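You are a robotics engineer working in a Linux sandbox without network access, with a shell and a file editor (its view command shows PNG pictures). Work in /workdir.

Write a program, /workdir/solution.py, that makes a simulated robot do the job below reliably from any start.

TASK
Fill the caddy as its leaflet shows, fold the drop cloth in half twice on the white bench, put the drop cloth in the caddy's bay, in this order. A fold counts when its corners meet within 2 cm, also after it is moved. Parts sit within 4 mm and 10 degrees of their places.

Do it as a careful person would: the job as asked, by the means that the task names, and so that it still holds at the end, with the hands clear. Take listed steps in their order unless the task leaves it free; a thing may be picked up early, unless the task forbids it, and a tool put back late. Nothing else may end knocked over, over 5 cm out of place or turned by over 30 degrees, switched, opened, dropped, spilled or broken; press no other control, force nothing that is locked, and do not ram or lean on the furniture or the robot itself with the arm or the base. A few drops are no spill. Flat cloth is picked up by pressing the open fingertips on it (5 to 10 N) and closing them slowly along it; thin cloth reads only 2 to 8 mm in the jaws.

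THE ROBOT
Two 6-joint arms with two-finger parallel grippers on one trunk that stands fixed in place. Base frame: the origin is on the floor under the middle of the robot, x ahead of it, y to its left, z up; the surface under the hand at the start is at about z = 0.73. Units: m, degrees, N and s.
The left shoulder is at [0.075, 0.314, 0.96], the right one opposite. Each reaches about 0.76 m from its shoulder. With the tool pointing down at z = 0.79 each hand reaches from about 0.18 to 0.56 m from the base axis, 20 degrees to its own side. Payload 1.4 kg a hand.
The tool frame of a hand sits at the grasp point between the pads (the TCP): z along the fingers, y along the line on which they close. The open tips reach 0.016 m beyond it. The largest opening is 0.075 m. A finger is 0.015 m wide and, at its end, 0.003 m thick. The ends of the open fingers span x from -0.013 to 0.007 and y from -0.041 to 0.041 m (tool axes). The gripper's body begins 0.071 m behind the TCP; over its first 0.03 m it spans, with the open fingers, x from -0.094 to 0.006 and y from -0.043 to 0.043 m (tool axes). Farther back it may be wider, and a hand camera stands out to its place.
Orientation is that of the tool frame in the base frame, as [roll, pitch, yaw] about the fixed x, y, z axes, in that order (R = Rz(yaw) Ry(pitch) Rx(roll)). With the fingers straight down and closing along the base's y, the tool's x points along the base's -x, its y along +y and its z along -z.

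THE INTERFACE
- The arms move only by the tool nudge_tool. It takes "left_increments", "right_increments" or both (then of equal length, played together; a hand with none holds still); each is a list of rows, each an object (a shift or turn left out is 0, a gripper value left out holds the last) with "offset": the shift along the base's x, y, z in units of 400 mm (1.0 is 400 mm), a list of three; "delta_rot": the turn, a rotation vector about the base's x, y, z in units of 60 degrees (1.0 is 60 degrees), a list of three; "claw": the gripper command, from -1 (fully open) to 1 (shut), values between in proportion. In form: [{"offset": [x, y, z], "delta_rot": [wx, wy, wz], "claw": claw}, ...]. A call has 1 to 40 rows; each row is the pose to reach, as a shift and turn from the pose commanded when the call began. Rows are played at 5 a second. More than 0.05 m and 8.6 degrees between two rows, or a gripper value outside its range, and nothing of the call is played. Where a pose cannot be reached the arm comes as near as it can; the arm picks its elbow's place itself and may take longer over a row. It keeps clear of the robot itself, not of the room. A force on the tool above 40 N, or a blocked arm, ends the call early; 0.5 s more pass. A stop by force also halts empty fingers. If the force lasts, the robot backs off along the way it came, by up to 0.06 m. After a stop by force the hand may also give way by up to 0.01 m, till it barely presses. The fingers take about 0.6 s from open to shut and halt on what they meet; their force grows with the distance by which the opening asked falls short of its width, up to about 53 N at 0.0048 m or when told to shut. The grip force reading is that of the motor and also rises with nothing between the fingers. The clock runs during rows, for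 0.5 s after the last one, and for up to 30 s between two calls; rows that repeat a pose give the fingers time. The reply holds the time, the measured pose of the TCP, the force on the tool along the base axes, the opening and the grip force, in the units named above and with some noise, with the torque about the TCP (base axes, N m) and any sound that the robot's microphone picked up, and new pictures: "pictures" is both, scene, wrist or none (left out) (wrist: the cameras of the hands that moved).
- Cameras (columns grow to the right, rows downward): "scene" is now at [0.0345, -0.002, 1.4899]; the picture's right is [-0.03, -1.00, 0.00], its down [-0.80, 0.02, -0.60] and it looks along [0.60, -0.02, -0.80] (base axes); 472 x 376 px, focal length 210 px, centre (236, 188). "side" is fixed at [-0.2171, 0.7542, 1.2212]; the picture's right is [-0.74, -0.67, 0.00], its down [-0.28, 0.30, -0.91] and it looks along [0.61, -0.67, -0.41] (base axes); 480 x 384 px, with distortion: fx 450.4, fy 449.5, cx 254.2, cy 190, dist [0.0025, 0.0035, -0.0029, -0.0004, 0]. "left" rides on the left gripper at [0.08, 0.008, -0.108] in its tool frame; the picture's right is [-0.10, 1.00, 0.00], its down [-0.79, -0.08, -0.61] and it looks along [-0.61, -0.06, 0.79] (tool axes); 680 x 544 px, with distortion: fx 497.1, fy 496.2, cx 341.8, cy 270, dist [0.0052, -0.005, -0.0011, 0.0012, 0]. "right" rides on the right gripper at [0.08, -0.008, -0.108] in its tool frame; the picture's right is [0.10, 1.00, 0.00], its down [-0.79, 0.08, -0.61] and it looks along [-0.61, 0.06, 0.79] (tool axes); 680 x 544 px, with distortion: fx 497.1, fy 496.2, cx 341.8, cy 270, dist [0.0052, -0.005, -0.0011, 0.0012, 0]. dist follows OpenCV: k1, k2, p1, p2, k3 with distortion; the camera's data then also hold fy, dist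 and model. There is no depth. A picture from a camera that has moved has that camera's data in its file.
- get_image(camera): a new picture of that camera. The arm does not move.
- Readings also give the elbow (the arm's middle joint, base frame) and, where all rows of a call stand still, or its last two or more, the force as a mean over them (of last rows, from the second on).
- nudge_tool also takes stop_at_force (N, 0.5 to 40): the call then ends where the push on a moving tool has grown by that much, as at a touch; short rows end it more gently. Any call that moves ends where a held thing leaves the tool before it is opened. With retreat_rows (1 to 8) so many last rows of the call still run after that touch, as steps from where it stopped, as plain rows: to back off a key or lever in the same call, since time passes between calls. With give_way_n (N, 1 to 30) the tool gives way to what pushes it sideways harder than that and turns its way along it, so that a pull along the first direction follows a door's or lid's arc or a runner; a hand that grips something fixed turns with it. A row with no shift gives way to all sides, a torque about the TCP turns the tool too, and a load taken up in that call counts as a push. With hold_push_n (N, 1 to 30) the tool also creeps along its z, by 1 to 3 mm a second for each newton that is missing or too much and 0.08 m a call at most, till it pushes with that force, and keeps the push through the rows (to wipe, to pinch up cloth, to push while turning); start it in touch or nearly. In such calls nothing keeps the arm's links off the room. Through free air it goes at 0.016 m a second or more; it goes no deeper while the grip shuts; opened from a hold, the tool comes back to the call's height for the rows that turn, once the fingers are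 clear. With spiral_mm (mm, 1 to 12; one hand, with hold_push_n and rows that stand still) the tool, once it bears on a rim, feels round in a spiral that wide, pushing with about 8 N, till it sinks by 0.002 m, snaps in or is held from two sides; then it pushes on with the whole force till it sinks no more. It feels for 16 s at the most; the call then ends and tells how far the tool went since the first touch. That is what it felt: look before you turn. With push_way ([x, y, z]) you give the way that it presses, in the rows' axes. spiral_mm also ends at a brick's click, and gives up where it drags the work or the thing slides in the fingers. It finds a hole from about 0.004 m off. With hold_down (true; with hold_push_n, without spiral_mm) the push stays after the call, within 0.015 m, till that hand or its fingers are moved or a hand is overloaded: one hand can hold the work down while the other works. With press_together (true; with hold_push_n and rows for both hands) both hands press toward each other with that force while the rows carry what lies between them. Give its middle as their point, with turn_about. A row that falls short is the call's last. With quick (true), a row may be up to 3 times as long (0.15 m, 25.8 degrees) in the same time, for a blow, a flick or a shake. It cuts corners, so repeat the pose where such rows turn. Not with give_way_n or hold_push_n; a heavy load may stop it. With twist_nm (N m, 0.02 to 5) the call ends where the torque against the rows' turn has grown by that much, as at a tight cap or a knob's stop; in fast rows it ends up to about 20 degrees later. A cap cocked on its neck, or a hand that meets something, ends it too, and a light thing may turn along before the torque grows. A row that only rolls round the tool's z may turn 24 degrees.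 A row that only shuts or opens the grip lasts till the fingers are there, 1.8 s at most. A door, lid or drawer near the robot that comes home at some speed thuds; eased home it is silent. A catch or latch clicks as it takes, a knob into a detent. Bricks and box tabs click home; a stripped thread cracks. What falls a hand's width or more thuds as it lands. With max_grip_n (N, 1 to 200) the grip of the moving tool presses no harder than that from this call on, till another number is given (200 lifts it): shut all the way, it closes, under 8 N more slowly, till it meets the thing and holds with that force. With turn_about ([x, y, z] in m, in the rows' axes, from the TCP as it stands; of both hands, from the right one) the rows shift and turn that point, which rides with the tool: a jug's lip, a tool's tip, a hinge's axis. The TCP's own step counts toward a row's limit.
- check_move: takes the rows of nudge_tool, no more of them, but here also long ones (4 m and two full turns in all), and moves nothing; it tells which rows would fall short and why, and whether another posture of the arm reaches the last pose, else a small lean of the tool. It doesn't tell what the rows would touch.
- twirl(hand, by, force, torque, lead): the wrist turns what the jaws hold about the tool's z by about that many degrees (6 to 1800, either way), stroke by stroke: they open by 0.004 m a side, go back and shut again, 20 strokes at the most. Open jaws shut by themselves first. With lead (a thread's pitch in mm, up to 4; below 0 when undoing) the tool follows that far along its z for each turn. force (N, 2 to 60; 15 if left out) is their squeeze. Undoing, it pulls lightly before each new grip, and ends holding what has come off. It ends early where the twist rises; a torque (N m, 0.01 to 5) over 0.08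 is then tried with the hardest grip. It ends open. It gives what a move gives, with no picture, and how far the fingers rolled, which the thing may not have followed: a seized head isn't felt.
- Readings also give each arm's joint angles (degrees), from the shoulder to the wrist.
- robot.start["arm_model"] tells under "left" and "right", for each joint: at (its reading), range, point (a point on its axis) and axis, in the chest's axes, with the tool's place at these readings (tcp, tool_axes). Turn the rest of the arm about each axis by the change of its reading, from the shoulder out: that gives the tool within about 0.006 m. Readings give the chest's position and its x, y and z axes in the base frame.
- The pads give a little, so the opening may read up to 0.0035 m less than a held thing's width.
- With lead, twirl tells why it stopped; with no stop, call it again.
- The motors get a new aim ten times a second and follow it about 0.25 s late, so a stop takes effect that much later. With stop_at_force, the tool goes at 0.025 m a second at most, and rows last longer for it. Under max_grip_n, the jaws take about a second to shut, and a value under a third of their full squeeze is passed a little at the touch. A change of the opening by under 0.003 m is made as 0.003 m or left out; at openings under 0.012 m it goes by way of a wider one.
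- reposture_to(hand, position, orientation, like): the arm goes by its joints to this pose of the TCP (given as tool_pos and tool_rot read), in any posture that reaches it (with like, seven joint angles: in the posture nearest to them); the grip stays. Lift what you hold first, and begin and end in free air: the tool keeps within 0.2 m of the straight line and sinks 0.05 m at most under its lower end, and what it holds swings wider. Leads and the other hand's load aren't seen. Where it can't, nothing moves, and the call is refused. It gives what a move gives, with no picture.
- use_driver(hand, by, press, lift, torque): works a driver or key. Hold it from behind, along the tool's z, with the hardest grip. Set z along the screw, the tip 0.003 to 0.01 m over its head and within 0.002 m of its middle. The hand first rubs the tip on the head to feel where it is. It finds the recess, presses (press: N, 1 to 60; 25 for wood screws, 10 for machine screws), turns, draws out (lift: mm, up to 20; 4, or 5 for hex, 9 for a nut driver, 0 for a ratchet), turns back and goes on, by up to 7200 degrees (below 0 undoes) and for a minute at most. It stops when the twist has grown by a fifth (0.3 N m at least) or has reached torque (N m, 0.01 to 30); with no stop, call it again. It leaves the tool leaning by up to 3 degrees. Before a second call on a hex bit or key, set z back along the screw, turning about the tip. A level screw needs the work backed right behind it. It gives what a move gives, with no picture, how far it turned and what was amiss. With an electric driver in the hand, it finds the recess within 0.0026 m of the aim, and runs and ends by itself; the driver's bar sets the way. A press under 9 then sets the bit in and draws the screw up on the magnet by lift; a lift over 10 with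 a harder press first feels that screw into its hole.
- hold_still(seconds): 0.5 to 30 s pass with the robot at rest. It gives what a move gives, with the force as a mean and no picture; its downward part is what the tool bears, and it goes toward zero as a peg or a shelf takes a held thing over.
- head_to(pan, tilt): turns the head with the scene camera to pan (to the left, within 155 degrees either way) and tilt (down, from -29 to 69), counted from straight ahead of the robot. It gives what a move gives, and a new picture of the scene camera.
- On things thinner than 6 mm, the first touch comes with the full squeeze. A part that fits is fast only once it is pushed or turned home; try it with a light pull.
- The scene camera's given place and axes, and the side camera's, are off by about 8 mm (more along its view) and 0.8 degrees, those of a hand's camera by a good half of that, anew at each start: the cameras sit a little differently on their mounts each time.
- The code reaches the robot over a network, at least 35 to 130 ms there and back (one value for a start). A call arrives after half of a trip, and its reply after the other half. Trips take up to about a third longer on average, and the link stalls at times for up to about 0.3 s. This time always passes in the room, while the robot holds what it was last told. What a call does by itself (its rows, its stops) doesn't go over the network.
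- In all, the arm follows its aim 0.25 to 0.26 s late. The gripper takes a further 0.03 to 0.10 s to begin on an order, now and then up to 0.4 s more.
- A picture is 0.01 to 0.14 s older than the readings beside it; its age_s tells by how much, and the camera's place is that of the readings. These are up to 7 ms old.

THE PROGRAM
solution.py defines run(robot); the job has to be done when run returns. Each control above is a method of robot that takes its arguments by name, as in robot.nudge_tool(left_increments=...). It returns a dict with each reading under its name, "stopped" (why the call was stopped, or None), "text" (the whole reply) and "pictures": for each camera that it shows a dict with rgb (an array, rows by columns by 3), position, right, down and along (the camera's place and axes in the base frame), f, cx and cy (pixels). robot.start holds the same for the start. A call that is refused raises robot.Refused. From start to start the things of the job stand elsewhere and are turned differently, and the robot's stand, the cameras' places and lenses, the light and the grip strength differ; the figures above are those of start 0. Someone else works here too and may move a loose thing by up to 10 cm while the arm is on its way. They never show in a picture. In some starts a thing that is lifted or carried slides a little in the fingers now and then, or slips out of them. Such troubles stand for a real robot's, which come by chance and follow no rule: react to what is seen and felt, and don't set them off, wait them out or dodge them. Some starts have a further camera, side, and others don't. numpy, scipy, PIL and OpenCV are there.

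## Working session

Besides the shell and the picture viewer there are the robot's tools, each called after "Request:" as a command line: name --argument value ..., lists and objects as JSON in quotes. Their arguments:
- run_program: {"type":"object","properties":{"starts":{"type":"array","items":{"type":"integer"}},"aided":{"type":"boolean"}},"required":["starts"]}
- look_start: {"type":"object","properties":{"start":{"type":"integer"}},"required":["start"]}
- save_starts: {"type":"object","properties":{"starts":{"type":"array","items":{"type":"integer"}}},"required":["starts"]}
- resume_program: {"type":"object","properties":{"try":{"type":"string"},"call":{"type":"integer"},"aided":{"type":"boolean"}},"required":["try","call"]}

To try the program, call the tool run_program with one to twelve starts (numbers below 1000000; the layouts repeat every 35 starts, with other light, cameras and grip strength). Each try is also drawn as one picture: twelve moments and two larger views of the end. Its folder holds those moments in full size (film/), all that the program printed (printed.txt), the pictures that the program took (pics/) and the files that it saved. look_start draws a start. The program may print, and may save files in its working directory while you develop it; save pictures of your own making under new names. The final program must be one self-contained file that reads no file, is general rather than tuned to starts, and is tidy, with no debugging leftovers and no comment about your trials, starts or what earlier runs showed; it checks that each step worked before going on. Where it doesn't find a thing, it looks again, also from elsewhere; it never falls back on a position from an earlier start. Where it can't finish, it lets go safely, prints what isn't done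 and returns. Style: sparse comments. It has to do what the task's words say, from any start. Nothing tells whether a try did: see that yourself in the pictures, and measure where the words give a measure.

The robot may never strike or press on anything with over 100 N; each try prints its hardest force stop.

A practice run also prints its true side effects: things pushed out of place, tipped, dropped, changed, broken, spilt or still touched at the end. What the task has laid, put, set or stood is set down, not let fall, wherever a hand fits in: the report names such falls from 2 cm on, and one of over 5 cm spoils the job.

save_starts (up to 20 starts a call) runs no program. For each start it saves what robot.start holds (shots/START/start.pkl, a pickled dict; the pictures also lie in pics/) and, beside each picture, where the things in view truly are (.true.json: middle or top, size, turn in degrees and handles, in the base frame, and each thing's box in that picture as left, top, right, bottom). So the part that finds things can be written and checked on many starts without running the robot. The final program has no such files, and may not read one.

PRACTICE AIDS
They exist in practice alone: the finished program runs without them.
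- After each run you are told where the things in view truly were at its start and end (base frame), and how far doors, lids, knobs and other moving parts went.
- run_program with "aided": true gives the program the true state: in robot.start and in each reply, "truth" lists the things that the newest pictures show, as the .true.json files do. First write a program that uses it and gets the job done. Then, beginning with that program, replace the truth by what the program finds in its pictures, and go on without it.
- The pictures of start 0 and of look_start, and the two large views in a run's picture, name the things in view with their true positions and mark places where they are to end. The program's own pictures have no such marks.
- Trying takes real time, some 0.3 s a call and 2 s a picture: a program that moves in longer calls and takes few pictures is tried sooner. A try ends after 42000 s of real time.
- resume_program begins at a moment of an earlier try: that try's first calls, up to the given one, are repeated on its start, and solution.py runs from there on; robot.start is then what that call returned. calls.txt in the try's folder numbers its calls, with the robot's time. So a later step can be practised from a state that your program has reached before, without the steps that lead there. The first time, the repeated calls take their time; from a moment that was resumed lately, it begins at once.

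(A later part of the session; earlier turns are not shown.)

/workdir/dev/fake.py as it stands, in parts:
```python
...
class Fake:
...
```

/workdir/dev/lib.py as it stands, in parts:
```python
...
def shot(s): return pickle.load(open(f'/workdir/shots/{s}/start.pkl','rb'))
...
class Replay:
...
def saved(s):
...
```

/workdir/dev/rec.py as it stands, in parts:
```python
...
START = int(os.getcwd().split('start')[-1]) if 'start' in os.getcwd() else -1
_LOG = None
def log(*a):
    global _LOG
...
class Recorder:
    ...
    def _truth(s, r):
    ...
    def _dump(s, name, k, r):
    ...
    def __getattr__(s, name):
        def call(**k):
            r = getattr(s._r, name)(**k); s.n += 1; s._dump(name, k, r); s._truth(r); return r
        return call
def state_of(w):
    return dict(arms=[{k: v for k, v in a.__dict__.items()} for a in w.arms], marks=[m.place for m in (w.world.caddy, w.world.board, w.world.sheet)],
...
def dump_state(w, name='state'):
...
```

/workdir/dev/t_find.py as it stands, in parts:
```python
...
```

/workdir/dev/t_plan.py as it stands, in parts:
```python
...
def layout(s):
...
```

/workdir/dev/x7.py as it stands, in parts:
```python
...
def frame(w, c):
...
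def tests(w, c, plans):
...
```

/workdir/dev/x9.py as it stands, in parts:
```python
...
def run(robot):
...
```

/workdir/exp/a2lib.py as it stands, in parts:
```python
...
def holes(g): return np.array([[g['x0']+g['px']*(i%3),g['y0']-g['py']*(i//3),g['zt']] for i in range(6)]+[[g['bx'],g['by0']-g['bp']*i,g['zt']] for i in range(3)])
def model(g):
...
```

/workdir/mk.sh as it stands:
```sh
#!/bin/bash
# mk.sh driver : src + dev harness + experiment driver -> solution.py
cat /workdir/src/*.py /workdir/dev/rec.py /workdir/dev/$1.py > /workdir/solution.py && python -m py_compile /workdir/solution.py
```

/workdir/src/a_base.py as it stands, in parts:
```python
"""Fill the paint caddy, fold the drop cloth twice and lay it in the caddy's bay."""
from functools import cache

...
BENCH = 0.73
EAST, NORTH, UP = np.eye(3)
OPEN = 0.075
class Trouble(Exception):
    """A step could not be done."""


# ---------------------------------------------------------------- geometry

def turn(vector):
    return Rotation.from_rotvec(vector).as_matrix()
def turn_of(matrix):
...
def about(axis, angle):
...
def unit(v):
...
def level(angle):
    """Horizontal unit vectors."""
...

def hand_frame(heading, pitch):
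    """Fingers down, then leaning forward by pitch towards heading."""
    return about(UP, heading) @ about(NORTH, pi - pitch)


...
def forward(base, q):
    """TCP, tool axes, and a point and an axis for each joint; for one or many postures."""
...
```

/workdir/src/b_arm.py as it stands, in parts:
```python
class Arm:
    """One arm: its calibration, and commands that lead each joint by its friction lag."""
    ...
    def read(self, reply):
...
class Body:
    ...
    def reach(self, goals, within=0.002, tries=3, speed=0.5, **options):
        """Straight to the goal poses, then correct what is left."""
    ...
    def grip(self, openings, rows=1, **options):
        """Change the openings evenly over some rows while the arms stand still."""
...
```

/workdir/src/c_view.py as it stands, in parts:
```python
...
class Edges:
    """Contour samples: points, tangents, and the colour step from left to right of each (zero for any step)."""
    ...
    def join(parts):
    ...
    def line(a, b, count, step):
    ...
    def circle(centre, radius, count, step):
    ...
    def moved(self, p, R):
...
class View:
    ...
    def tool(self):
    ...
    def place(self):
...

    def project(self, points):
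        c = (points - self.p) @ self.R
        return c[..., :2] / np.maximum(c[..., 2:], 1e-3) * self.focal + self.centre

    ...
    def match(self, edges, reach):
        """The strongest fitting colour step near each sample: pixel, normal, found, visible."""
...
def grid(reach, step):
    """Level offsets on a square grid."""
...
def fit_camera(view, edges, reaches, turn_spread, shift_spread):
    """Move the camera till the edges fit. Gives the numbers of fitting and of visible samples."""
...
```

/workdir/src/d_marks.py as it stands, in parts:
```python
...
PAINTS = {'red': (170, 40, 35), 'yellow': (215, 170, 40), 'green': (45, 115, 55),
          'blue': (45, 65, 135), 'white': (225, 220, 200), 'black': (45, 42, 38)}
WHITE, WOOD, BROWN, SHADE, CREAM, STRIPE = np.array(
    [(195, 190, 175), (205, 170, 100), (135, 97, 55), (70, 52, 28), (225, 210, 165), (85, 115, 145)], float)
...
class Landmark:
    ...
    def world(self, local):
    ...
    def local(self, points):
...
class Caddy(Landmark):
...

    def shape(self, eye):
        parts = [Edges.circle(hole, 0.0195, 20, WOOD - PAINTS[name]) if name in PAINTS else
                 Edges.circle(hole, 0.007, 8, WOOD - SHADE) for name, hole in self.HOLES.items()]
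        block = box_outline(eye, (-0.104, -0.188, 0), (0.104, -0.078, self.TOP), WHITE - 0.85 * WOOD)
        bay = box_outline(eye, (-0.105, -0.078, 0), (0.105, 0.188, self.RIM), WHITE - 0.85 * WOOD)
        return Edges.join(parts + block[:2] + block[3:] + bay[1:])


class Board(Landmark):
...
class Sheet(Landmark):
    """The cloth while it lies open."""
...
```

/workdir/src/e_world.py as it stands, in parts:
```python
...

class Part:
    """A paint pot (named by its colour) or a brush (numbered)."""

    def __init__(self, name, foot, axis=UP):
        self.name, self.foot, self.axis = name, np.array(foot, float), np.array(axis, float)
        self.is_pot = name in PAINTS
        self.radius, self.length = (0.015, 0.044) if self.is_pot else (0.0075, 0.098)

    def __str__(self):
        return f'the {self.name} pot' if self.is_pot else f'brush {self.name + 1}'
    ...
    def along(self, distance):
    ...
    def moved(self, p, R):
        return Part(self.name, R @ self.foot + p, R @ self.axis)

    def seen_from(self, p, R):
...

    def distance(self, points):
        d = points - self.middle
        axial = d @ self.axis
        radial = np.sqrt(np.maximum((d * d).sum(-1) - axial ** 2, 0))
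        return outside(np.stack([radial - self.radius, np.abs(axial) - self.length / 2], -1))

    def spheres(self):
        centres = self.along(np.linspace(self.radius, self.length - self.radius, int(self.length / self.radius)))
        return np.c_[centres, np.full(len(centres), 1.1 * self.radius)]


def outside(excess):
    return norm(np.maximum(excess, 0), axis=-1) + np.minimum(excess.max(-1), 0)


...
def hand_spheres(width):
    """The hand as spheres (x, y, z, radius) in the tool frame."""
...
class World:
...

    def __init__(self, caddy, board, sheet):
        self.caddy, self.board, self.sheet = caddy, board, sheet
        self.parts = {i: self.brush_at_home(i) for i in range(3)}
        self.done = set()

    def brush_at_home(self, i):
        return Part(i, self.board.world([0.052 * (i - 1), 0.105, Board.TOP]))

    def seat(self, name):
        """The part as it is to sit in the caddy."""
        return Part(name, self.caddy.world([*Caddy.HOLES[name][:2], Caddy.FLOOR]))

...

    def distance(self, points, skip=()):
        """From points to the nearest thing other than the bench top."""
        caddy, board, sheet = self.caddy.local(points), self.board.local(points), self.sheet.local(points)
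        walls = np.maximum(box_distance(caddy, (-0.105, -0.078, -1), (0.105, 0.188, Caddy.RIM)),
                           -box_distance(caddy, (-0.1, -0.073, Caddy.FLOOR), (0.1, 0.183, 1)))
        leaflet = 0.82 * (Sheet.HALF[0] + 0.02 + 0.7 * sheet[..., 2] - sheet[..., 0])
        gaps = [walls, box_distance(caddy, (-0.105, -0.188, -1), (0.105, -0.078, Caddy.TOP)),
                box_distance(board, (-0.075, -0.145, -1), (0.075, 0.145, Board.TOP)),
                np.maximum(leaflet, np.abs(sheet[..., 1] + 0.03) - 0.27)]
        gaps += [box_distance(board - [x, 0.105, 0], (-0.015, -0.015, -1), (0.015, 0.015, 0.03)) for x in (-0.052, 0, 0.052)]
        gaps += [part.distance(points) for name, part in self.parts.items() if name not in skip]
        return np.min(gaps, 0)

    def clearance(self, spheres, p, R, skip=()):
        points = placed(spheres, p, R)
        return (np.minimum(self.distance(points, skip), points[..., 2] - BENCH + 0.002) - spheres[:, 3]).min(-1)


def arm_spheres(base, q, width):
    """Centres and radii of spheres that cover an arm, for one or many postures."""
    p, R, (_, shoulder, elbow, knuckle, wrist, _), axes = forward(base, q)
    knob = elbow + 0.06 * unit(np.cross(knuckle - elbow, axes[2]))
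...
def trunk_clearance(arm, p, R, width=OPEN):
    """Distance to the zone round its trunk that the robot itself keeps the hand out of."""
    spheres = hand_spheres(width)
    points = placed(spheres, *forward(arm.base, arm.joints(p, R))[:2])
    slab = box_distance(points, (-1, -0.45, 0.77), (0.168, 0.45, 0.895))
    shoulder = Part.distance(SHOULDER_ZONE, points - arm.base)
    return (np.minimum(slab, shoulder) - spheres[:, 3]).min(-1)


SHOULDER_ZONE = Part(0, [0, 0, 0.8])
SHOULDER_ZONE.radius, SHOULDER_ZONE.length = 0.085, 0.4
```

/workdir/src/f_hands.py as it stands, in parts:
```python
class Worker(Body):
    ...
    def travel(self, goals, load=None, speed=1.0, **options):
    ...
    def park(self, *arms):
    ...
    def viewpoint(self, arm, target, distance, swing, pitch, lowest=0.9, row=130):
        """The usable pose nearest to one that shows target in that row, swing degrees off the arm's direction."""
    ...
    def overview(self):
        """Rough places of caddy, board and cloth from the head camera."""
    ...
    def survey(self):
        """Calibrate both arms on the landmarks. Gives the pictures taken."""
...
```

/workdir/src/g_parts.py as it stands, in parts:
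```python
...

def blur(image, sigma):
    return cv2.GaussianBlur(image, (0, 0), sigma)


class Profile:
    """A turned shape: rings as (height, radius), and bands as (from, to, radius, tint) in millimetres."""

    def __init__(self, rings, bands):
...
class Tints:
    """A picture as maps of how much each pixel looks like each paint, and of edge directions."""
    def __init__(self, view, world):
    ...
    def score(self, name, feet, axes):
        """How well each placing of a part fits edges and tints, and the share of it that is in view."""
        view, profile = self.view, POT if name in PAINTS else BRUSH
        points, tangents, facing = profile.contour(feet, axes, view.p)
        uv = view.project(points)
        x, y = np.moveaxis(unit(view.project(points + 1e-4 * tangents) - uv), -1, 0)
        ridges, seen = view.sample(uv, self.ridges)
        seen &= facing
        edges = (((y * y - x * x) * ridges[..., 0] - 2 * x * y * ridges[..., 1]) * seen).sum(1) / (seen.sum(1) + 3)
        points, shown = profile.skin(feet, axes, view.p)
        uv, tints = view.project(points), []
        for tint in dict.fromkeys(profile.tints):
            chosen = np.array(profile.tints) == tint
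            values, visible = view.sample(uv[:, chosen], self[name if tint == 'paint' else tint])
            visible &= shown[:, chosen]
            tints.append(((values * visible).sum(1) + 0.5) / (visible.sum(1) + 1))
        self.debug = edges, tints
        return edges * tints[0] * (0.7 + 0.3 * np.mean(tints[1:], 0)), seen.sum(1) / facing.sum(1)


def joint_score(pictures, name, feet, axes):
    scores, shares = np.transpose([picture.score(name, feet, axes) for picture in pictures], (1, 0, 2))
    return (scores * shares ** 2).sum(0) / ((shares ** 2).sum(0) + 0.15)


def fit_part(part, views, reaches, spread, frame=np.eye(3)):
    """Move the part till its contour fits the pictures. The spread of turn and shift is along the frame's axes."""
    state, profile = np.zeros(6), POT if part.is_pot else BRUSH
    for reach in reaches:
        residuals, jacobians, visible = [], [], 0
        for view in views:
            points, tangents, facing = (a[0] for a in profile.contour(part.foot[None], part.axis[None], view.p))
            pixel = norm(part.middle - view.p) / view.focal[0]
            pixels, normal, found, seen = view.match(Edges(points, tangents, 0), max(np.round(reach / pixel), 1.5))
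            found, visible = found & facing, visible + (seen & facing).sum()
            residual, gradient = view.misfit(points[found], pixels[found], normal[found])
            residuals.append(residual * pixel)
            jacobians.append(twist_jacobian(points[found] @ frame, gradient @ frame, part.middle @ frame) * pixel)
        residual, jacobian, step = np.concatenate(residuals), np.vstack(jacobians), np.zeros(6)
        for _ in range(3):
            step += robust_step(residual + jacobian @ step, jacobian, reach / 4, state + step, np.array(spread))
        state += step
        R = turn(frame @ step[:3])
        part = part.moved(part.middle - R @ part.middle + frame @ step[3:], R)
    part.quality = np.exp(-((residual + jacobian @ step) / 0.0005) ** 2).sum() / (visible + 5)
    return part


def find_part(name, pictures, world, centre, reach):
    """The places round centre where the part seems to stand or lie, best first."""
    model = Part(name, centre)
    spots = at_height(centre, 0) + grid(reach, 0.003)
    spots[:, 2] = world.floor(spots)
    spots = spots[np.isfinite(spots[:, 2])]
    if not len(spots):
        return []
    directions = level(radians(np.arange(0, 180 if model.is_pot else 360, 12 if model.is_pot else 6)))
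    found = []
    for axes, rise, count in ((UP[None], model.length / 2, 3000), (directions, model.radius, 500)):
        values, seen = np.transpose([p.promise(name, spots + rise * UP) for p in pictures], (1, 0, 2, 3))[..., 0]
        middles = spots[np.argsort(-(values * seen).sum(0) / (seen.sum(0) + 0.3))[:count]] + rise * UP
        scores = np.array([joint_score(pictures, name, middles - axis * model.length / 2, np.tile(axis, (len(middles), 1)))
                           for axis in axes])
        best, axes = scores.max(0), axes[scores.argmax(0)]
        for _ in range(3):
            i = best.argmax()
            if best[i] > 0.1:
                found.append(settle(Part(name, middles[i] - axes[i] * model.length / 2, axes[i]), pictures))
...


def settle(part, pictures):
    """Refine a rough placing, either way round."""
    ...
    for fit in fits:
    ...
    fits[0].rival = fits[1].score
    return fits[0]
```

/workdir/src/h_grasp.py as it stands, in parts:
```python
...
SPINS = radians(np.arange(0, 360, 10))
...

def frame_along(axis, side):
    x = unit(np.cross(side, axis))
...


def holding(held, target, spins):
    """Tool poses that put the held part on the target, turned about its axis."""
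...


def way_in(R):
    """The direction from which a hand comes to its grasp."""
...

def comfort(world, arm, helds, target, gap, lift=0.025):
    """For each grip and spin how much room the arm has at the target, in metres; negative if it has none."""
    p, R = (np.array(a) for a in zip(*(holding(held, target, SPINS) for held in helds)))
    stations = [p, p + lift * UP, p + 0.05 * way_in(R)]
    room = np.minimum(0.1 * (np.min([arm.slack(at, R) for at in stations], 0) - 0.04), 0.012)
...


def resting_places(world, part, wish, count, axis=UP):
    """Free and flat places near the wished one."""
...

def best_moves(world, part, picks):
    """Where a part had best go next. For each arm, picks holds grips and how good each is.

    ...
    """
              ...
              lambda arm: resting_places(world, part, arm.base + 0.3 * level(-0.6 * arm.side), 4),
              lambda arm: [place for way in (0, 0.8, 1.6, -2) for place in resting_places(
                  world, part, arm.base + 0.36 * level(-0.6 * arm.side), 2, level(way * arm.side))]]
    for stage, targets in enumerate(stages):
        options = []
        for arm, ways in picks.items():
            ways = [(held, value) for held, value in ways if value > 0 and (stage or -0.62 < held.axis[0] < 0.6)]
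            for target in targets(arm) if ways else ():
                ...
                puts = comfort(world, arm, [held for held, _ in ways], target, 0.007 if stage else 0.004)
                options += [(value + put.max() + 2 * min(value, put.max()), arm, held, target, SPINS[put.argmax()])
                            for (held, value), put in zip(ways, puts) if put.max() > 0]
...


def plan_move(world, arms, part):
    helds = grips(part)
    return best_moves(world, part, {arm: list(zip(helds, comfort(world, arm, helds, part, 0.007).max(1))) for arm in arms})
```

```bash
cd /workdir && cat > /tmp/p.py <<'EOF'
__name__='x';exec(open('/workdir/dev/t_plan.py').read())
import cProfile,pstats
W=layout(3);st=shot(3);arms=[Arm(h,st) for h in ('left','right')];print(len(hand_spheres(.04)))
cProfile.run("plan_move(W,arms,W.parts['red'])",'/tmp/pr');pstats.Stats('/tmp/pr').sort_stats('cumtime').print_stats(14)
W,views,T=saved(3)
cProfile.run("P=[Tints(v,W) for v in views if v.name=='left'];[find_part(c,P,W,W.board.frame[0],.27) for c in ('red','white')]",'/tmp/pr');pstats.Stats('/tmp/pr').sort_stats('cumtime').print_stats(16)
EOF
OMP_NUM_THREADS=1 python /tmp/p.py | grep -v '^$' | cut -c1-130
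```

```text
160
Wed Dec 30 11:31:28 2026    /tmp/pr
         176341 function calls in 3.327 seconds
   Ordered by: cumulative time
   List reduced from 149 to 14 due to restriction <14>
   ncalls  tottime  percall  cumtime  percall filename:lineno(function)
        1    0.000    0.000    3.327    3.327 {built-in method builtins.exec}
        1    0.000    0.000    3.327    3.327 <string>:1(<module>)
        1    0.000    0.000    3.327    3.327 /workdir/src/h_grasp.py:94(plan_move)
        6    0.006    0.001    3.316    0.553 /workdir/src/h_grasp.py:37(comfort)
       18    0.031    0.002    2.746    0.153 /workdir/src/e_world.py:115(clearance)
       19    0.066    0.003    2.684    0.141 /workdir/src/e_world.py:102(distance)
        1    0.001    0.001    2.578    2.578 /workdir/src/h_grasp.py:69(best_moves)
     1939    1.994    0.001    1.994    0.001 {method 'reduce' of 'numpy.ufunc' objects}
      321    0.114    0.000    1.924    0.006 /workdir/src/e_world.py:44(outside)
      170    0.282    0.002    1.555    0.009 /workdir/src/e_world.py:33(distance)
      151    0.271    0.002    1.231    0.008 /workdir/src/e_world.py:48(box_distance)
      794    0.002    0.000    1.165    0.001 {method 'max' of 'numpy.ndarray' objects}
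Wed Dec 30 11:31:37 2026    /tmp/pr
         383763 function calls in 9.344 seconds
   Ordered by: cumulative time
   List reduced from 200 to 16 due to restriction <16>
   ncalls  tottime  percall  cumtime  percall filename:lineno(function)
        1    0.000    0.000    9.344    9.344 {built-in method builtins.exec}
        1    0.000    0.000    9.343    9.343 <string>:1(<module>)
        2    0.014    0.007    8.464    4.232 /workdir/src/g_parts.py:152(find_part)
       46    0.003    0.000    4.165    0.091 /workdir/src/g_parts.py:124(joint_score)
      368    0.272    0.001    4.160    0.011 /workdir/src/g_parts.py:104(score)
       32    0.198    0.006    3.932    0.123 /workdir/src/g_parts.py:98(promise)
       88    0.001    0.000    3.619    0.041 /workdir/src/g_parts.py:9(blur)
       88    3.618    0.041    3.618    0.041 {GaussianBlur}
     1184    1.260    0.001    1.416    0.001 /workdir/src/g_parts.py:33(surface)
      816    0.202    0.000    1.305    0.002 /workdir/src/g_parts.py:44(contour)
     2480    1.029    0.000    1.029    0.000 /workdir/src/c_view.py:77(project)
        8    0.199    0.025    0.878    0.110 /workdir/src/g_parts.py:67(__init__)
      368    0.130    0.000    0.843    0.002 /workdir/src/g_parts.py:51(skin)
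    12112    0.704    0.000    0.704    0.000 {method 'reduce' of 'numpy.ufunc' objects}
     1592    0.025    0.000    0.553    0.000 /workdir/src/c_view.py:89(sample)
```

```bash
cd /workdir && python - <<'EOF'
s=open('src/e_world.py').read()
a=s.index('    def distance(self, points):\n        d = points');b=s.index('    def spheres(self)')
s=s[:a]+'''    def distance(self, points):
        return cylinder_distance(points - self.middle, self.axis, self.radius, self.length)

'''+s[b:]
a=s.index('def outside(excess)');b=s.index('@cache')
s=s[:a]+'''def outside(*excesses):
    return np.sqrt(sum(np.maximum(e, 0) ** 2 for e in excesses)) + np.minimum(reduce(np.maximum, excesses), 0)


def box_distance(points, low, high):
    return outside(*(np.maximum(a - x, x - b) for x, a, b in zip(np.moveaxis(points, -1, 0), low, high)))


def cylinder_distance(offsets, axis, radius, length):
    axial = offsets @ axis
    radial = np.sqrt(np.abs(np.einsum('...i,...i', offsets, offsets) - axial ** 2))
    return outside(radial - radius, np.abs(axial) - length / 2)


'''+s[b:]
a=s.index('    def distance(self, points, skip=()):');b=s.index('    def clearance')
s=s[:a]+'''    def distance(self, points, skip=()):
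        """From points to the nearest thing other than the bench top; exact up to some centimetres."""
        def near(centre, radius):
            return points.size and box_distance(centre, flat.min(1), flat.max(1)) < radius + 0.07

        flat = points.reshape(-1, 3).T.copy()
        sheet = self.sheet.local(points)
        gaps = [np.maximum(0.82 * (Sheet.HALF[0] + 0.02 + 0.7 * sheet[..., 2] - sheet[..., 0]), np.abs(sheet[..., 1] + 0.03) - 0.27)]
        if near(self.caddy.frame[0], 0.215):
            at = self.caddy.local(points)
            gaps += [np.maximum(box_distance(at, (-0.105, -0.078, -1), (0.105, 0.188, Caddy.RIM)),
                                -box_distance(at, (-0.1, -0.073, Caddy.FLOOR), (0.1, 0.183, 1))),
                     box_distance(at, (-0.105, -0.188, -1), (0.105, -0.078, Caddy.TOP))]
        if near(self.board.frame[0], 0.165):
            at = self.board.local(points)
            gaps += [box_distance(at, (-0.075, -0.145, -1), (0.075, 0.145, Board.TOP)),
                     box_distance(at, (-0.067, 0.09, -1), (0.067, 0.12, 0.03))]
        gaps += [part.distance(points) for name, part in self.parts.items() if name not in skip and near(part.middle, 0.03)]
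        return reduce(np.minimum, gaps)

'''+s[b:]
s=s.replace('''    shoulder = Part.distance(SHOULDER_ZONE, points - arm.base)
''','''    shoulder = cylinder_distance(points - arm.base - UP, UP, 0.085, 0.4)
''')
s=s[:s.index('SHOULDER_ZONE = ')].rstrip()+'\n'
s=s.replace("flat = points.reshape(-1, 3).T.copy()","flat = points.reshape(-1, 3).T.copy()\n        low, high = flat.min(1, initial=9), flat.max(1, initial=-9)").replace("points.size and box_distance(centre, flat.min(1), flat.max(1))","box_distance(centre, low, high)")
open('src/e_world.py','w').write(s)
s=open('src/a_base.py').read().replace('import cache','import cache, reduce').replace('from functools','from copy import copy\nfrom functools');open('src/a_base.py','w').write(s)
s=open('src/g_parts.py').read()
s=s.replace('''def blur(image, sigma):
    return cv2.GaussianBlur(image, (0, 0), sigma)
''','''def blur(image, sigma):
    if sigma < 3:
        return cv2.GaussianBlur(image, (0, 0), sigma)
    size = (int(2.45 * sigma) | 1,) * 2
    return cv2.blur(cv2.blur(image, size), size)
''')
s=s.replace('''    scores, shares = np.transpose([picture.score(name, feet, axes) for picture in pictures], (1, 0, 2))
    return (scores * shares ** 2).sum(0) / ((shares ** 2).sum(0) + 0.15)
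''','''    total, weight = np.zeros(len(feet)), np.full(len(feet), 0.15)
    for picture in pictures:
        inside = (np.abs(picture.view.project(feet) - [340, 210]) < [390, 260]).all(1)
        if inside.any():
            scores, shares = picture.score(name, feet[inside], axes[inside])
            total[inside] += scores * shares ** 2
            weight[inside] += shares ** 2
    return total / weight
''')
s=s.replace("(UP[None], model.length / 2, 3000), (directions, model.radius, 500))","(UP[None], model.length / 2, many), (directions, model.radius, many // 6))").replace("    found = []\n","    found, many = [], 900 if name in ('red', 'yellow', 'green', 'blue') else 3000\n")
s=s.replace("        self.debug = edges, tints\n","        self.debug = edges, tints  #D\n")
open('src/g_parts.py','w').write(s)
s=open('src/h_grasp.py').read()
s=s.replace('''                options += [(value''','''                if stage == 3 and puts.max() > 0 and not plan_move(world, world.arms, target, 3):
                    continue
                options += [(value''').replace('def best_moves(world, part, picks):','def best_moves(world, part, picks, limit=4):').replace('enumerate(stages)','enumerate(stages[:limit])')
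s=s.replace('def plan_move(world, arms, part):','def plan_move(world, arms, part, limit=4):').replace("for arm in arms})","for arm in arms}, limit)")
s=s.replace('''[place for way in (0, 0.8, 1.6, -2) for place in resting_places(
                  world, part, arm.base + 0.36 * level(-0.6 * arm.side), 2, level(way * arm.side))]]''','''[place for way in (-0.8, 0, 0.8, 1.6, 2.4) for place in resting_places(
                  world, part, arm.base + 0.3 * level(-0.7 * arm.side), 1, level(way * arm.side))]]''')
open('src/h_grasp.py','w').write(s)
s=open('dev/t_plan.py').read().replace("o=[];t0","W.arms=arms;o=[];t0");open('dev/t_plan.py','w').write(s)
EOF
export OMP_NUM_THREADS=1; python /tmp/p.py | grep 'function calls'; (python dev/t_plan.py 1 2 8 10 15 19 & FLIP=-1 python dev/t_plan.py 0 1 2 3 4 5 8 10 11 14 15 17 18 19 | sed 's/^/F/'; wait) | sort -n | sed 's/l1:-\?[0-9]* r0:-\?[0-9]*/ok/g'
```

```text
         182531 function calls in 1.025 seconds
         343601 function calls in 3.718 seconds
F0 5s red ok|yel ok|gre ok|blu ok|whi ok|bla l0:35|0 l0:35|1 l0:35|2 l0:30
F1 7s red r0:35|yel l3:-67 ok|gre r0:-20|blu ok|whi X|bla ok|whi X|FAIL|0 ok|1 ok|2 ok
F10 7s red l0:15|yel l0:30|gre ok|blu l0:15|whi ok|bla ok|0 ok|1 ok|2 ok
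F11 7s red ok|yel ok|gre ok|blu l0:35|whi r0:-30|bla ok|0 ok|1 ok|2 ok
F14 7s red r0:20|yel ok|gre ok|blu r0:25|whi ok|bla ok|0 ok|1 ok|2 ok
F15 7s red ok|yel ok|gre ok|blu ok|whi ok|bla r0:35|0 ok|1 ok|2 ok
F17 5s red ok|yel ok|gre ok|blu ok|whi l0:30|bla r0:15|0 ok|1 l0:35|2 l0:30
F18 6s red r0:30|yel ok|gre ok|blu ok|whi ok|bla ok|0 ok|1 ok|2 ok
F19 7s red ok|yel ok|gre ok|blu ok|whi r0:-35|bla l3:68 r1:53 r0:5|0 ok|1 ok|2 ok
F2 7s red l3:-67 ok|yel ok|gre ok|blu r0:30|whi ok|bla ok|0 ok|1 ok|2 ok
F3 8s red ok|yel ok|gre ok|blu ok|whi ok|bla ok|0 ok|1 ok|2 ok
F4 6s red ok|yel l0:35|gre l0:35|blu l0:-35|whi ok|bla l3:-90 ok|0 ok|1 l0:35|2 l0:35
F5 10s red ok|yel ok|gre l3:113 r1:53 r0:0|blu ok|whi ok|bla ok|0 ok|1 ok|2 l0:35
F8 7s red l0:20|yel l0:30|gre l3:105 r1:53 r0:0|blu l0:15|whi l0:25|bla ok|0 ok|1 ok|2 ok
1 7s red r0:35|yel l3:113 r1:53 r0:-5|gre r0:-20|blu ok|whi X|bla ok|whi X|FAIL|0 ok|1 ok|2 ok
2 7s red l3:113 r1:53 r0:0|yel ok|gre ok|blu r0:30|whi ok|bla ok|0 ok|1 ok|2 ok
8 6s red l0:20|yel l0:30|gre l3:-75 ok|blu l0:15|whi l0:25|bla ok|0 ok|1 ok|2 ok
10 8s red l0:15|yel l0:30|gre ok|blu l0:15|whi l3:128 r1:53 r0:-10|bla l3:-120 ok|0 ok|1 ok|2 ok
15 8s red l3:105 r1:53 r0:0|yel ok|gre ok|blu ok|whi ok|bla r0:35|0 ok|1 ok|2 ok
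19 7s red ok|yel ok|gre ok|blu ok|whi r0:-35|bla l3:-113 ok|0 ok|1 ok|2 ok
```

```bash
cd /workdir && python - <<'EOF'
s=open('src/c_view.py').read()
s=s.replace('''    def project(self, points):''','''    def without(self, parts):
        """The same view with these parts masked."""
        view = copy(self)
        view.hidden = self.hidden.copy()
        for part in parts:
            ring = (part.radius + 0.001) * level(np.arange(16) * pi / 8) @ frame_along(part.axis, unit(part.axis + NORTH + 0.3)).T
            points = np.vstack([ring + part.along(s) for s in (part.sunk, part.length)])
            if ((points - self.p) @ self.R[:, 2]).min() > 0.02:
                cv2.fillConvexPoly(view.hidden, cv2.convexHull(self.project(points).round().astype(np.int32)), 1)
        return view

    def project(self, points):''')
open('src/c_view.py','w').write(s)
s=open('src/h_grasp.py').read()
a=s.index('def frame_along');b=s.index('def holding')
f=s[a:b];s=s[:a]+s[b:]
s=s.replace("for way in (-0.8, 0, 0.8, 1.6, 2.4) for place","for way in (-0.8, 0, 0.8, 1.6, 2.4) for place")
open('src/h_grasp.py','w').write(s)
s=open('src/a_base.py').read().replace('def hand_frame',f+'def hand_frame');open('src/a_base.py','w').write(s)
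s=open('src/e_world.py').read()
s=s.replace("def __init__(self, name, foot, axis=UP):","def __init__(self, name, foot, axis=UP, sunk=0):").replace("        self.is_pot = name in PAINTS\n","        self.is_pot, self.sunk = name in PAINTS, sunk\n")
s=s.replace("R @ self.axis)","R @ self.axis, self.sunk)").replace("Caddy.FLOOR]))","Caddy.FLOOR]), sunk=DEPTH)").replace("0.105, Board.TOP]))","0.105, Board.TOP]), sunk=DEPTH)")
s=s.replace("class Part:","DEPTH = 0.018\n\n\nclass Part:").replace('''(numbered)."""''','''(numbered), maybe sunk in a hole."""''')
s=s.replace("def __init__(self, caddy, board, sheet):\n        self.caddy","def __init__(self, caddy, board, sheet):\n        self.arms = ()\n        self.caddy")
open('src/e_world.py','w').write(s)
s=open('src/g_parts.py').read()
s=s.replace('''            pixels, normal, found, seen = view.match(''','''            facing = facing & ((points - part.foot) @ part.axis > part.sunk - 0.001)
            pixels, normal, found, seen = view.match(''')
s=s.replace('''    return fits[0]
''','''    return fits[0]


def find_held(held, picture):
    """The part in the tool frame, after whatever it has slid or turned in the fingers."""
    p, R = picture.view.tool()
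    shifts = grid(0.008, 0.002)[:, [0, 2, 1]]
    swings = about(NORTH, radians(np.arange(-24, 25, 3)))
    feet = ((swings @ held.foot)[:, None] + shifts).reshape(-1, 3)
    axes = np.repeat(swings @ held.axis, len(shifts), 0)
    scores = joint_score([picture], held.name, feet @ R.T + p, axes @ R.T)
    best = scores.argmax()
    fits = []
    for guess in (held, Part(held.name, feet[best], axes[best]), Part(held.name, feet[best] + held.length * axes[best], -axes[best])):
        fit = fit_part(guess.moved(p, R), [picture.view], (0.002, 0.0012, 0.0008, 0.0006), [0.02, 0.1, 0.02, 0.004, 0.001, 0.004], R)
        fits.append(fit.seen_from(p, R))
        fits[-1].score = joint_score([picture], fit.name, fit.foot[None], fit.axis[None])[0] * np.sqrt(fit.quality)
    log('   held scores', [round(f.score, 2) for f in fits])  #D
    fits[2].score *= 0.85
    return max(fits, key=lambda fit: fit.score)


def find_seat(name, view, world, held):
    """Where the picture shows the part's seat, and the share of the caddy's edges that fit."""
    seat = world.seat(name)
    camera = view.without([held.moved(*view.tool()), *(world.parts[other] for other in world.done)])
    edges = world.caddy.holes().moved(*world.caddy.frame)
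    fitting, visible = fit_camera(camera, edges, (14, 8, 5, 3, 2), 0.01, 0.004)
    R = view.R @ camera.R.T
    return seat.moved(view.p - R @ camera.p, R), fitting / (visible + 10)
''')
open('src/g_parts.py','w').write(s)
s=open('src/d_marks.py').read()
s=s.replace('''    def shape(self, eye):
        parts = [Edges.circle(hole, 0.0195, 20''','''    def holes(self):
        return Edges.join([Edges.circle(hole, 0.0195, 48, WOOD - PAINTS[name]) if name in PAINTS else
                           Edges.circle(hole, 0.007, 24, WOOD - SHADE) for name, hole in self.HOLES.items()])

    def shape(self, eye):
        parts = [Edges.circle(hole, 0.0195, 20''')
open('src/d_marks.py','w').write(s)
EOF
cat > src/i_fill.py <<'EOF'


# --------------------------------------------------------- filling the caddy

SURE = 0.16


class Filler(Worker):
    """Brings pots and brushes to the caddy."""

    def glance(self, arm):
        return Tints(self.picture(arm), self.world)

    def notice(self, name, pictures, centre, reach, least=SURE):
        """Look for the part round centre and remember where it is."""
        parts = self.world.parts
        found = [settle(parts[name], pictures)] if name in parts else []
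        if not found or found[0].score < 1.5 * SURE:
            found += find_part(name, pictures, self.world, centre, reach)
        found = [part for part in found if all(other.distance(part.middle) > 0 for other in parts.values() if other.name != name)]
        best = max(found, key=lambda part: part.score, default=None)
        log('   notice', name, best and (best.middle, best.axis.round(2), round(best.score, 2), round(best.rival, 2)))  #D
        if best is None or best.score < least:
            return False
        parts[name] = best
        return True

    def search(self, name):
        """Look for a part from above, first where it was last seen and then all over the bench."""
        world = self.world
        x = world.sheet.place[0]
        last = world.parts[name].middle if name in world.parts else np.array([x - 0.2, world.board.place[1], BENCH])
        spots = [np.array([x + dx, y, BENCH]) for dx in (-0.19, 0, 0.15) for y in (-0.55, -0.35, -0.15, 0.05, 0.25, 0.45)]
        for spot in [last] + sorted(spots, key=lambda spot: norm(spot - last)):
            arm = self.left if spot[1] > 0 else self.right
            pose = self.viewpoint(arm, spot, 0.32, 0, 0, lowest=0.88)
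            if pose:
                self.travel({arm: pose}, openings={arm: OPEN}, rest=1, pictures='wrist')
                if self.notice(name, [self.glance(arm)], spot, 0.2):
                    return
        raise Trouble(f'{Part(name, last)} was not found')

    def take(self, arm, held):
        """Pick the part up. Gives how it lies in the hand, or None if it has to be planned anew."""
        world, name = self.world, held.name
        part = world.parts[name]
        spin = SPINS[comfort(world, arm, [held], part, 0.007).argmax()]
        p, R = holding(held, part, spin)
        self.travel({arm: (p + 0.05 * way_in(R), R)}, openings={arm: 2 * part.radius + 0.014}, rest=1, pictures='wrist')
        note(self, 'hover', arm)  #D
        if not self.notice(name, [self.glance(arm)], part.middle, 0.12):
            self.search(name)
            return None
        seen = world.parts[name]
        if norm(seen.middle - part.middle) > 0.01 or seen.axis @ part.axis < 0.97:
            return None
        p, R = holding(held, seen, spin)
        self.reach({arm: (p + 0.022 * way_in(R), R)}, 0.003)
        self.reach({arm: (p, R)}, 0.0015, speed=0.25)
        log('   grasp miss', (1000 * (p - arm.pose()[0]) @ R).round(1))  #D
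        self.grip({arm: 0}, max_grip_n=20)
        note(self, 'gripped', arm)  #D
        p, R = arm.pose()
        if abs(arm.width - 2 * part.radius + 0.002) < 0.005:
            guess = seen.seen_from(p, R)
            guess.foot[1] = guess.axis[1] = guess.sunk = 0
            self.move({arm: arm.line([(p + 0.028 * UP, R)])}, 0.25, rest=1, pictures='wrist')
            note(self, 'lifted', arm)  #D
            return self.inspect(arm, guess)[0]
        self.let_go(arm, part, 0.01)
        return None

    def inspect(self, arm, held):
        """How the part lies in the hand now, and the picture that shows it."""
        if arm.width < 0.007:
            raise Dropped
        picture = self.glance(arm)
        seen = find_held(held, picture)
        log('   held', (1000 * seen.foot).round(1), np.degrees(np.arctan2(seen.axis[:2], -seen.axis[2])).round(1), 'moved', (1000 * (seen.foot - held.foot)).round(1))  #D
        return seen if seen.score > 0.1 else held, picture.view

    def let_go(self, arm, part, gap):
        self.grip({arm: arm.width + 0.002 + 2 * gap}, 3)
        p, R = arm.pose()
        self.move({arm: arm.line([(p + 0.025 * UP, R), (p + 0.025 * (UP + way_in(R)), R)])}, 0.3, rest=1, pictures='wrist')
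        note(self, 'left', arm)  #D

    def set_down(self, arm, held, target, spin):
        p, R = holding(held, target, spin)
        self.travel({arm: (p + 0.025 * UP, R)}, held, rest=1, pictures='wrist')
        note(self, 'above', arm)  #D
        held = self.inspect(arm, held)[0]
        p, R = holding(held, target, spin)
        self.reach({arm: (p + 0.005 * UP, R)}, 0.0015, speed=0.25)
        self.move({arm: arm.line([(p - 0.003 * UP, R)])}, 0.1, free=False)
        log('   down', (1000 * (arm.pose()[0] - p)).round(1), held.moved(*arm.pose()).axis)  #D
        self.world.parts[held.name] = target
        self.let_go(arm, held, 0.007)
        self.notice(held.name, [self.glance(arm)], target.middle, 0.1)

    def insert(self, arm, held, spin):
        """Steer the part's foot into its hole by eye and push it home."""
        world, name = self.world, held.name
        seat = world.seat(name)

        def above(height):
            p, R = holding(held, seat, spin)
            return p + (DEPTH + height) * seat.axis, R

        self.travel({arm: above(0.025)}, held, rest=1, pictures='wrist')
        for _ in range(16):
            note(self, 'aim', arm)  #D
            held, view = self.inspect(arm, held)
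            found, share = find_seat(name, view, world, held)
            seat = found if share > 0.3 else seat
            off = held.moved(*arm.pose()).foot - seat.along(DEPTH)
            height = off @ seat.axis
            miss = norm(off - height * seat.axis)
            log('   seat share %.2f' % share, (1000 * (seat.foot - world.seat(name).foot)).round(1), 'OFF', (1000 * (off - height * seat.axis)[:2]).round(1), 'h %.1f' % (1000 * height))  #D
            if height < -0.003:
                break
            enter = 0.001 < height < 0.006 and miss < 0.0008
            goal = above(-0.007 if enter else max(height / 6, 0.003))
            self.move({arm: arm.line([goal])}, 0.1 if height < 0.01 else 0.25, free=not enter, rest=1, pictures='wrist')
        else:
            return False
        for extra in (0.003, 0.01):
            self.move({arm: arm.line([above(-DEPTH - extra)])}, 0.15, free=False)
            left = (held.moved(*arm.pose()).foot - seat.foot) @ seat.axis
            log('   pushed %.1f' % (1000 * left), arm.force)  #D
            if left < 0.0015:
                break
        self.let_go(arm, held, 0.004)
        world.parts[name] = seat
        fit = fit_part(seat, [self.picture(arm)], (0.003, 0.002, 0.001), [0.05, 0.05, 0.05, 0.003, 0.003, 0.005])
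        log('   SEATED', name, (1000 * (fit.foot - seat.foot)).round(1), fit.axis, round(fit.quality, 2))  #D
        world.done.add(name)
        return True

    def advance(self, name):
        """Bring the part one move nearer to its seat. False if no hand gets at it."""
        world = self.world
        if name not in world.parts:
            self.search(name)
        move = plan_move(world, self.arms, world.parts[name])
        if move is None:
            return False
        _, arm, held, _, _ = move
        log('MOVE', name, move[0], arm.name, 'pitch %.0f' % np.degrees(np.arctan2(-held.axis[0], -held.axis[2])), 't %.0f' % self.reply['time'])  #D
        try:
            held = self.take(arm, held)
            if held:
                move = best_moves(world, world.parts[name], {arm: [(held, 1)]})
                stage, _, _, target, spin = move
                if stage or not self.insert(arm, held, spin):
                    self.set_down(arm, held, target, spin)
        except Dropped:
            log('DROPPED', name)  #D
            self.grip({arm: OPEN})
            self.search(name)
        return True

    def fill(self, views):
        world = self.world
        pictures = [Tints(view, world) for view in views if view.arm is self.left]
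        for name in PAINTS:
            self.notice(name, pictures, world.board.frame[0], 0.28, 0.11)
        for group in (list(PAINTS), [0, 1, 2]):
            for name in group * 2:
                for _ in range(6):
                    if name in world.done or not self.advance(name):
                        break
EOF
python - <<'EOF'
s=open('/workdir/src/a_base.py').read()
s=s.replace('''    """A step could not be done."""
''','''    """A step could not be done."""


class Dropped(Trouble):
    """What the hand held is gone."""
''');open('/workdir/src/a_base.py','w').write(s)
s=open('/workdir/src/h_grasp.py').read()
s=s.replace("(stage or -0.62 < held.axis[0] < 0.6)","(stage or abs(held.axis[0]) < (0.6 if value < 1 else 0.72))")
open('/workdir/src/h_grasp.py','w').write(s)
EOF
cat > dev/y1.py <<'EOF'
def probe(w):
    a = w.left; out = []
    def ok(p, R):
        p0, R0 = forward(a.base, a.aim)[:2]
        rows = [{'offset': ((x - p0) / .4).tolist(), 'delta_rot': (turn_of(R @ R0.T) * 3 / pi).tolist()} for x in (np.array([.3, p[1], max(p[2], .8)]), p)]
        t = w.robot._r.check_move(left_increments=rows)['text']; return not ('row 2' in t or 'row 1, 2' in t), t
    for z in (.75, .775):
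        for head, pitch in ((0, -30), (0, -40), (0, -50), (0, -60), (40, -40), (40, -55), (70, -45)):
            lo, hi, why = .1, .26, ''
            for k in range(6):
                m = (lo + hi) / 2; good, t = ok(np.array([m, .31, z]), hand_frame(radians(head), radians(pitch)))
                if good: hi = m
                else: lo, why = m, t
            log('PR', z, head, pitch, round(hi, 3), why[35:110])
def run(robot):
    w = Filler(Recorder(robot)); t0 = time.time()
    try:
        w.world = w.overview(); w.world.arms = w.arms
        if START == 1: probe(w)
        views = w.survey(); dump_state(w); w.fill(views); w.park(*w.arms)
    except Exception: log(traceback.format_exc()); print('ERR')
    log('real %.0f' % (time.time() - t0), 'sim', w.reply['time'], 'done', w.world.done); print(len(w.world.done))
EOF
cat > /tmp/rp.py <<'EOF'
exec(open('/workdir/dev/lib.py').read())
def note(*a):pass
r=Replay('005_start3');w=Filler(r);w.world=w.overview();w.world.arms=w.arms;views=w.survey()
exec(open('/workdir/dev/fake.py').read())
f=Fake(3);f.r={k:v for k,v in w.reply.items() if k!='pictures'};f.pose={a.name:forward(a.base,a.aim)[:2] for a in w.arms};w.robot=f
v0=views[0]
def pic(arm):
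    v=copy(v0);v.arm=arm;v.q=arm.q;v.play=np.zeros(6);v.place();return v
w.picture=pic
n0=w.notice
def notice(name,pictures,*a):
    n0(name,pictures,*a);
    if len(pictures)==1:w.world.parts[name]=keep.get(name) or w.world.parts[name]
    return True
def notice2(name,pictures,*a):
    keep[name]=w.world.parts.get(name);return notice(name,pictures,*a)
keep={};w.notice=notice2
g=f.nudge_tool
def nudge(**k):
    r=g(**k)
    for h in ('left','right'):
        if r[h+'_width']<.004:r[h+'_width']=.028 if cur[0] in PAINTS else .013
    return r
f.nudge_tool=nudge;cur=[0];adv=w.advance
def advance(n):cur[0]=n;return adv(n)
w.advance=advance
fh=find_held
def find_held(held,p):
    fh(held,p);held.score=1;return held
_log=log
def log(*a):
    if a[0][0]!=' ':print(*a)
w.fill(views);print(f.t,f.n)
EOF
OMP_NUM_THREADS=1 python /tmp/rp.py 2>&1 | tail -30
```

```text
Traceback (most recent call last):
  File "/tmp/rp.py", line 33, in <module>
    w.fill(views);print(f.t,f.n)
    ~~~~~~^^^^^^^
  File "/workdir/src/i_fill.py", line 171, in fill
    if name in world.done or not self.advance(name):
                                 ~~~~~~~~~~~~^^^^^^
  File "/tmp/rp.py", line 25, in advance
    def advance(n):cur[0]=n;return adv(n)
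                                   ~~~^^^
  File "/workdir/src/i_fill.py", line 151, in advance
    held = self.take(arm, held)
  File "/workdir/src/i_fill.py", line 49, in take
    self.travel({arm: (p + 0.05 * way_in(R), R)}, openings={arm: 2 * part.radius + 0.014}, rest=1, pictures='wrist')
    ~~~~~~~~~~~^^^^^^^^^^^^^^^^^^^^^^^^^^^^^^^^^^^^^^^^^^^^^^^^^^^^^^^^^^^^^^^^^^^^^^^^^^^^^^^^^^^^^^^^^^^^^^^^^^^^^
  File "/workdir/src/f_hands.py", line 53, in travel
    return self.move(paths, speed, **options)
           ~~~~~~~~~^^^^^^^^^^^^^^^^^^^^^^^^^
  File "/workdir/src/b_arm.py", line 172, in move
    done = self.send(aims, openings, **options)
  File "/workdir/src/b_arm.py", line 150, in send
    reply = self.call('nudge_tool', **arguments)
  File "/workdir/src/b_arm.py", line 121, in call
    self.reply = getattr(self.robot, control)(**arguments)
                 ~~~~~~~~~~~~~~~~~~~~~~~~~~~~^^^^^^^^^^^^^
  File "/tmp/rp.py", line 20, in nudge
    r=g(**k)
  File "<string>", line 17, in nudge_tool
  File "<string>", line 9, in floor
AttributeError: 'function' object has no attribute 'get'
```

```bash
cd /workdir && sed -i "s/w.robot=f$/w.robot=f;f.arms={}/" /tmp/rp.py && cp /tmp/rp.py dev/dry_fill.py && OMP_NUM_THREADS=1 python /tmp/rp.py 2>&1 | tail -30
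```

```text
MOVE black 0 right pitch 25 t 1947
MOVE black 0 right pitch 25 t 1981
MOVE black 0 right pitch 25 t 2015
MOVE black 0 right pitch 25 t 2048
MOVE 0 1 left pitch 10 t 2082
MOVE 0 0 right pitch 15 t 2101
MOVE 1 1 left pitch 10 t 2126
MOVE 1 0 right pitch 20 t 2147
Traceback (most recent call last):
  File "/tmp/rp.py", line 33, in <module>
    w.fill(views);print(f.t,f.n)
    ~~~~~~^^^^^^^
  File "/workdir/src/i_fill.py", line 171, in fill
    if name in world.done or not self.advance(name):
                                 ~~~~~~~~~~~~^^^^^^
  File "/tmp/rp.py", line 25, in advance
    def advance(n):cur[0]=n;return adv(n)
                                   ~~~^^^
  File "/workdir/src/i_fill.py", line 155, in advance
    if stage or not self.insert(arm, held, spin):
                    ~~~~~~~~~~~^^^^^^^^^^^^^^^^^
  File "/workdir/src/i_fill.py", line 110, in insert
    self.travel({arm: above(0.025)}, held, rest=1, pictures='wrist')
    ~~~~~~~~~~~^^^^^^^^^^^^^^^^^^^^^^^^^^^^^^^^^^^^^^^^^^^^^^^^^^^^^
  File "/workdir/src/f_hands.py", line 49, in travel
    paths = {arm: self.route(arm, pose, load) for arm, pose in goals.items()}
                  ~~~~~~~~~~^^^^^^^^^^^^^^^^^
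  File "/workdir/src/f_hands.py", line 45, in route
    raise Trouble(f'no free way for the {arm.name} hand')
Trouble: no free way for the right hand
```

```bash
cd /workdir && sed -i "s/^v0=views\[0\]/Arm.learn=lambda *a:None\nfor a in w.arms:a.lag[:]=[0,1e-5]\nfs=find_seat\ndef find_seat(n,v,W,h):fs(n,v,W,h);return W.seat(n),1\nv0=views[0]/" dev/dry_fill.py && OMP_NUM_THREADS=1 python dev/dry_fill.py 2>&1 | tail -30
```

```text
MOVE white 1 left pitch 53 t 181
MOVE white 0 right pitch 25 t 201
MOVE black 1 left pitch 0 t 228
MOVE black 0 right pitch 25 t 246
MOVE 0 1 left pitch 10 t 271
MOVE 0 0 right pitch 15 t 291
MOVE 1 1 left pitch 10 t 315
MOVE 1 0 right pitch 20 t 334
Traceback (most recent call last):
  File "/workdir/dev/dry_fill.py", line 37, in <module>
    w.fill(views);print(f.t,f.n)
    ~~~~~~^^^^^^^
  File "/workdir/src/i_fill.py", line 171, in fill
    if name in world.done or not self.advance(name):
                                 ~~~~~~~~~~~~^^^^^^
  File "/workdir/dev/dry_fill.py", line 29, in advance
    def advance(n):cur[0]=n;return adv(n)
                                   ~~~^^^
  File "/workdir/src/i_fill.py", line 155, in advance
    if stage or not self.insert(arm, held, spin):
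                    ~~~~~~~~~~~^^^^^^^^^^^^^^^^^
  File "/workdir/src/i_fill.py", line 110, in insert
    self.travel({arm: above(0.025)}, held, rest=1, pictures='wrist')
    ~~~~~~~~~~~^^^^^^^^^^^^^^^^^^^^^^^^^^^^^^^^^^^^^^^^^^^^^^^^^^^^^
  File "/workdir/src/f_hands.py", line 49, in travel
    paths = {arm: self.route(arm, pose, load) for arm, pose in goals.items()}
                  ~~~~~~~~~~^^^^^^^^^^^^^^^^^
  File "/workdir/src/f_hands.py", line 45, in route
    raise Trouble(f'no free way for the {arm.name} hand')
Trouble: no free way for the right hand
```

```bash
cd /workdir && cat dev/dry_fill.py | sed 's/^w.fill(views).*/try:w.fill(views)\nexcept Trouble:\n    import traceback;tb=sys.exc_info()[2]\n    while tb.tb_next:tb=tb.tb_next\n    L=tb.tb_frame.f_locals;path=L["best"][1];print(L["best"][0],L["z"]);p,R=L["arm"].pose(path);print(np.c_[p,np.degrees(path),w.world.clearance(L["spheres"],p,R,L["skip"]),trunk_clearance(L["arm"],p,R,0)][::4].round(3))/' > /tmp/rp.py; OMP_NUM_THREADS=1 python /tmp/rp.py 2>&1 | tail -32 | grep -v MOVE
```

```text
    try:w.fill(views)
        ~~~~~~^^^^^^^
  File "/workdir/src/i_fill.py", line 171, in fill
    if name in world.done or not self.advance(name):
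                                 ~~~~~~~~~~~~^^^^^^
  File "/tmp/rp.py", line 29, in advance
    def advance(n):cur[0]=n;return adv(n)
                                   ~~~^^^
  File "/workdir/src/i_fill.py", line 155, in advance
    if stage or not self.insert(arm, held, spin):
                    ~~~~~~~~~~~^^^^^^^^^^^^^^^^^
  File "/workdir/src/i_fill.py", line 110, in insert
    self.travel({arm: above(0.025)}, held, rest=1, pictures='wrist')
    ~~~~~~~~~~~^^^^^^^^^^^^^^^^^^^^^^^^^^^^^^^^^^^^^^^^^^^^^^^^^^^^^
  File "/workdir/src/f_hands.py", line 49, in travel
    paths = {arm: self.route(arm, pose, load) for arm, pose in goals.items()}
                  ~~~~~~~~~~^^^^^^^^^^^^^^^^^
  File "/workdir/src/f_hands.py", line 45, in route
    raise Trouble(f'no free way for the {arm.name} hand')
Trouble: no free way for the right hand

During handling of the above exception, another exception occurred:

AttributeError: 'NoneType' object has no attribute 'degrees'

The above exception was the direct cause of the following exception:

Traceback (most recent call last):
  File "/tmp/rp.py", line 41, in <module>
    L=tb.tb_frame.f_locals;path=L["best"][1];print(L["best"][0],L["z"]);p,R=L["arm"].pose(path);print(np.c_[p,np.degrees(path),w.world.clearance(L["spheres"],p,R,L["skip"]),trunk_clearance(L["arm"],p,R,0)][::4].round(3))
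                                                                                                              ~~~~~~~~~~^^^^^^
TypeError: loop of ufunc does not support argument 0 of type NoneType which has no callable degrees method
```

```bash
cd /workdir && sed -i 's/;path=L\["best"\].*/;a=L["arm"];print(np.degrees(a.q),np.degrees(a.joints(*L["pose"])),L["pose"],L["load"].foot,L["load"].axis)/' /tmp/rp.py; OMP_NUM_THREADS=1 python /tmp/rp.py 2>&1 | tail -6
```

```text
MOVE 0 0 right pitch 15 t 291
MOVE 1 1 left pitch 10 t 315
MOVE 1 0 right pitch 20 t 334
[46.4025 39.3091 -5.2638 34.3036  1.0508 -5.151 ] [  4.7156  76.4123 -79.6972  72.2366  -5.158   12.0957] (array([ 0.6165, -0.2546,  0.8528]), array([[-0.9254,  0.1736,  0.3368],
       [ 0.1632,  0.9848, -0.0594],
       [-0.342 ,  0.    , -0.9397]])) [0.0239 0.     0.0698] [-0.342   0.     -0.9397]
```

```bash
cd /workdir && sed -i 's/def comfort(world, arm, helds, target, gap, lift=0.025):/def comfort(world, arm, helds, target, gap):/; s/stations = \[p, p + lift \* UP, p + 0.05 \* way_in(R)\]/stations = [p, p + (0.03 + target.sunk) * UP, p + 0.05 * way_in(R)]/' src/h_grasp.py && OMP_NUM_THREADS=1 python dev/dry_fill.py 2>&1 | tail -3; ./mk.sh y1
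```

```text
MOVE 2 1 left pitch 10 t 359
MOVE 2 0 right pitch 30 t 377
401.6000000000001 198
```

```bash
cd /workdir && python - <<'EOF'
s=open('dev/rec.py').read()
s=s.replace("            r = getattr(s._r, name)(**k); s.n += 1; s._dump(name, k, r); s._truth(r); return r","            r = getattr(s._r, name)(**k); s.n += 1; s._dump(name, k, r); s._truth(r)\n            if r.get('time', 0) > LIMIT: raise TimeoutError\n            return r")
s=s.replace("_LOG = None\n","_LOG = None; LIMIT = 1e9\n")
open('dev/rec.py','w').write(s)
EOF
echo "LIMIT = 260" >> dev/y1.py; ./mk.sh y1
```

```text
(no output)
```

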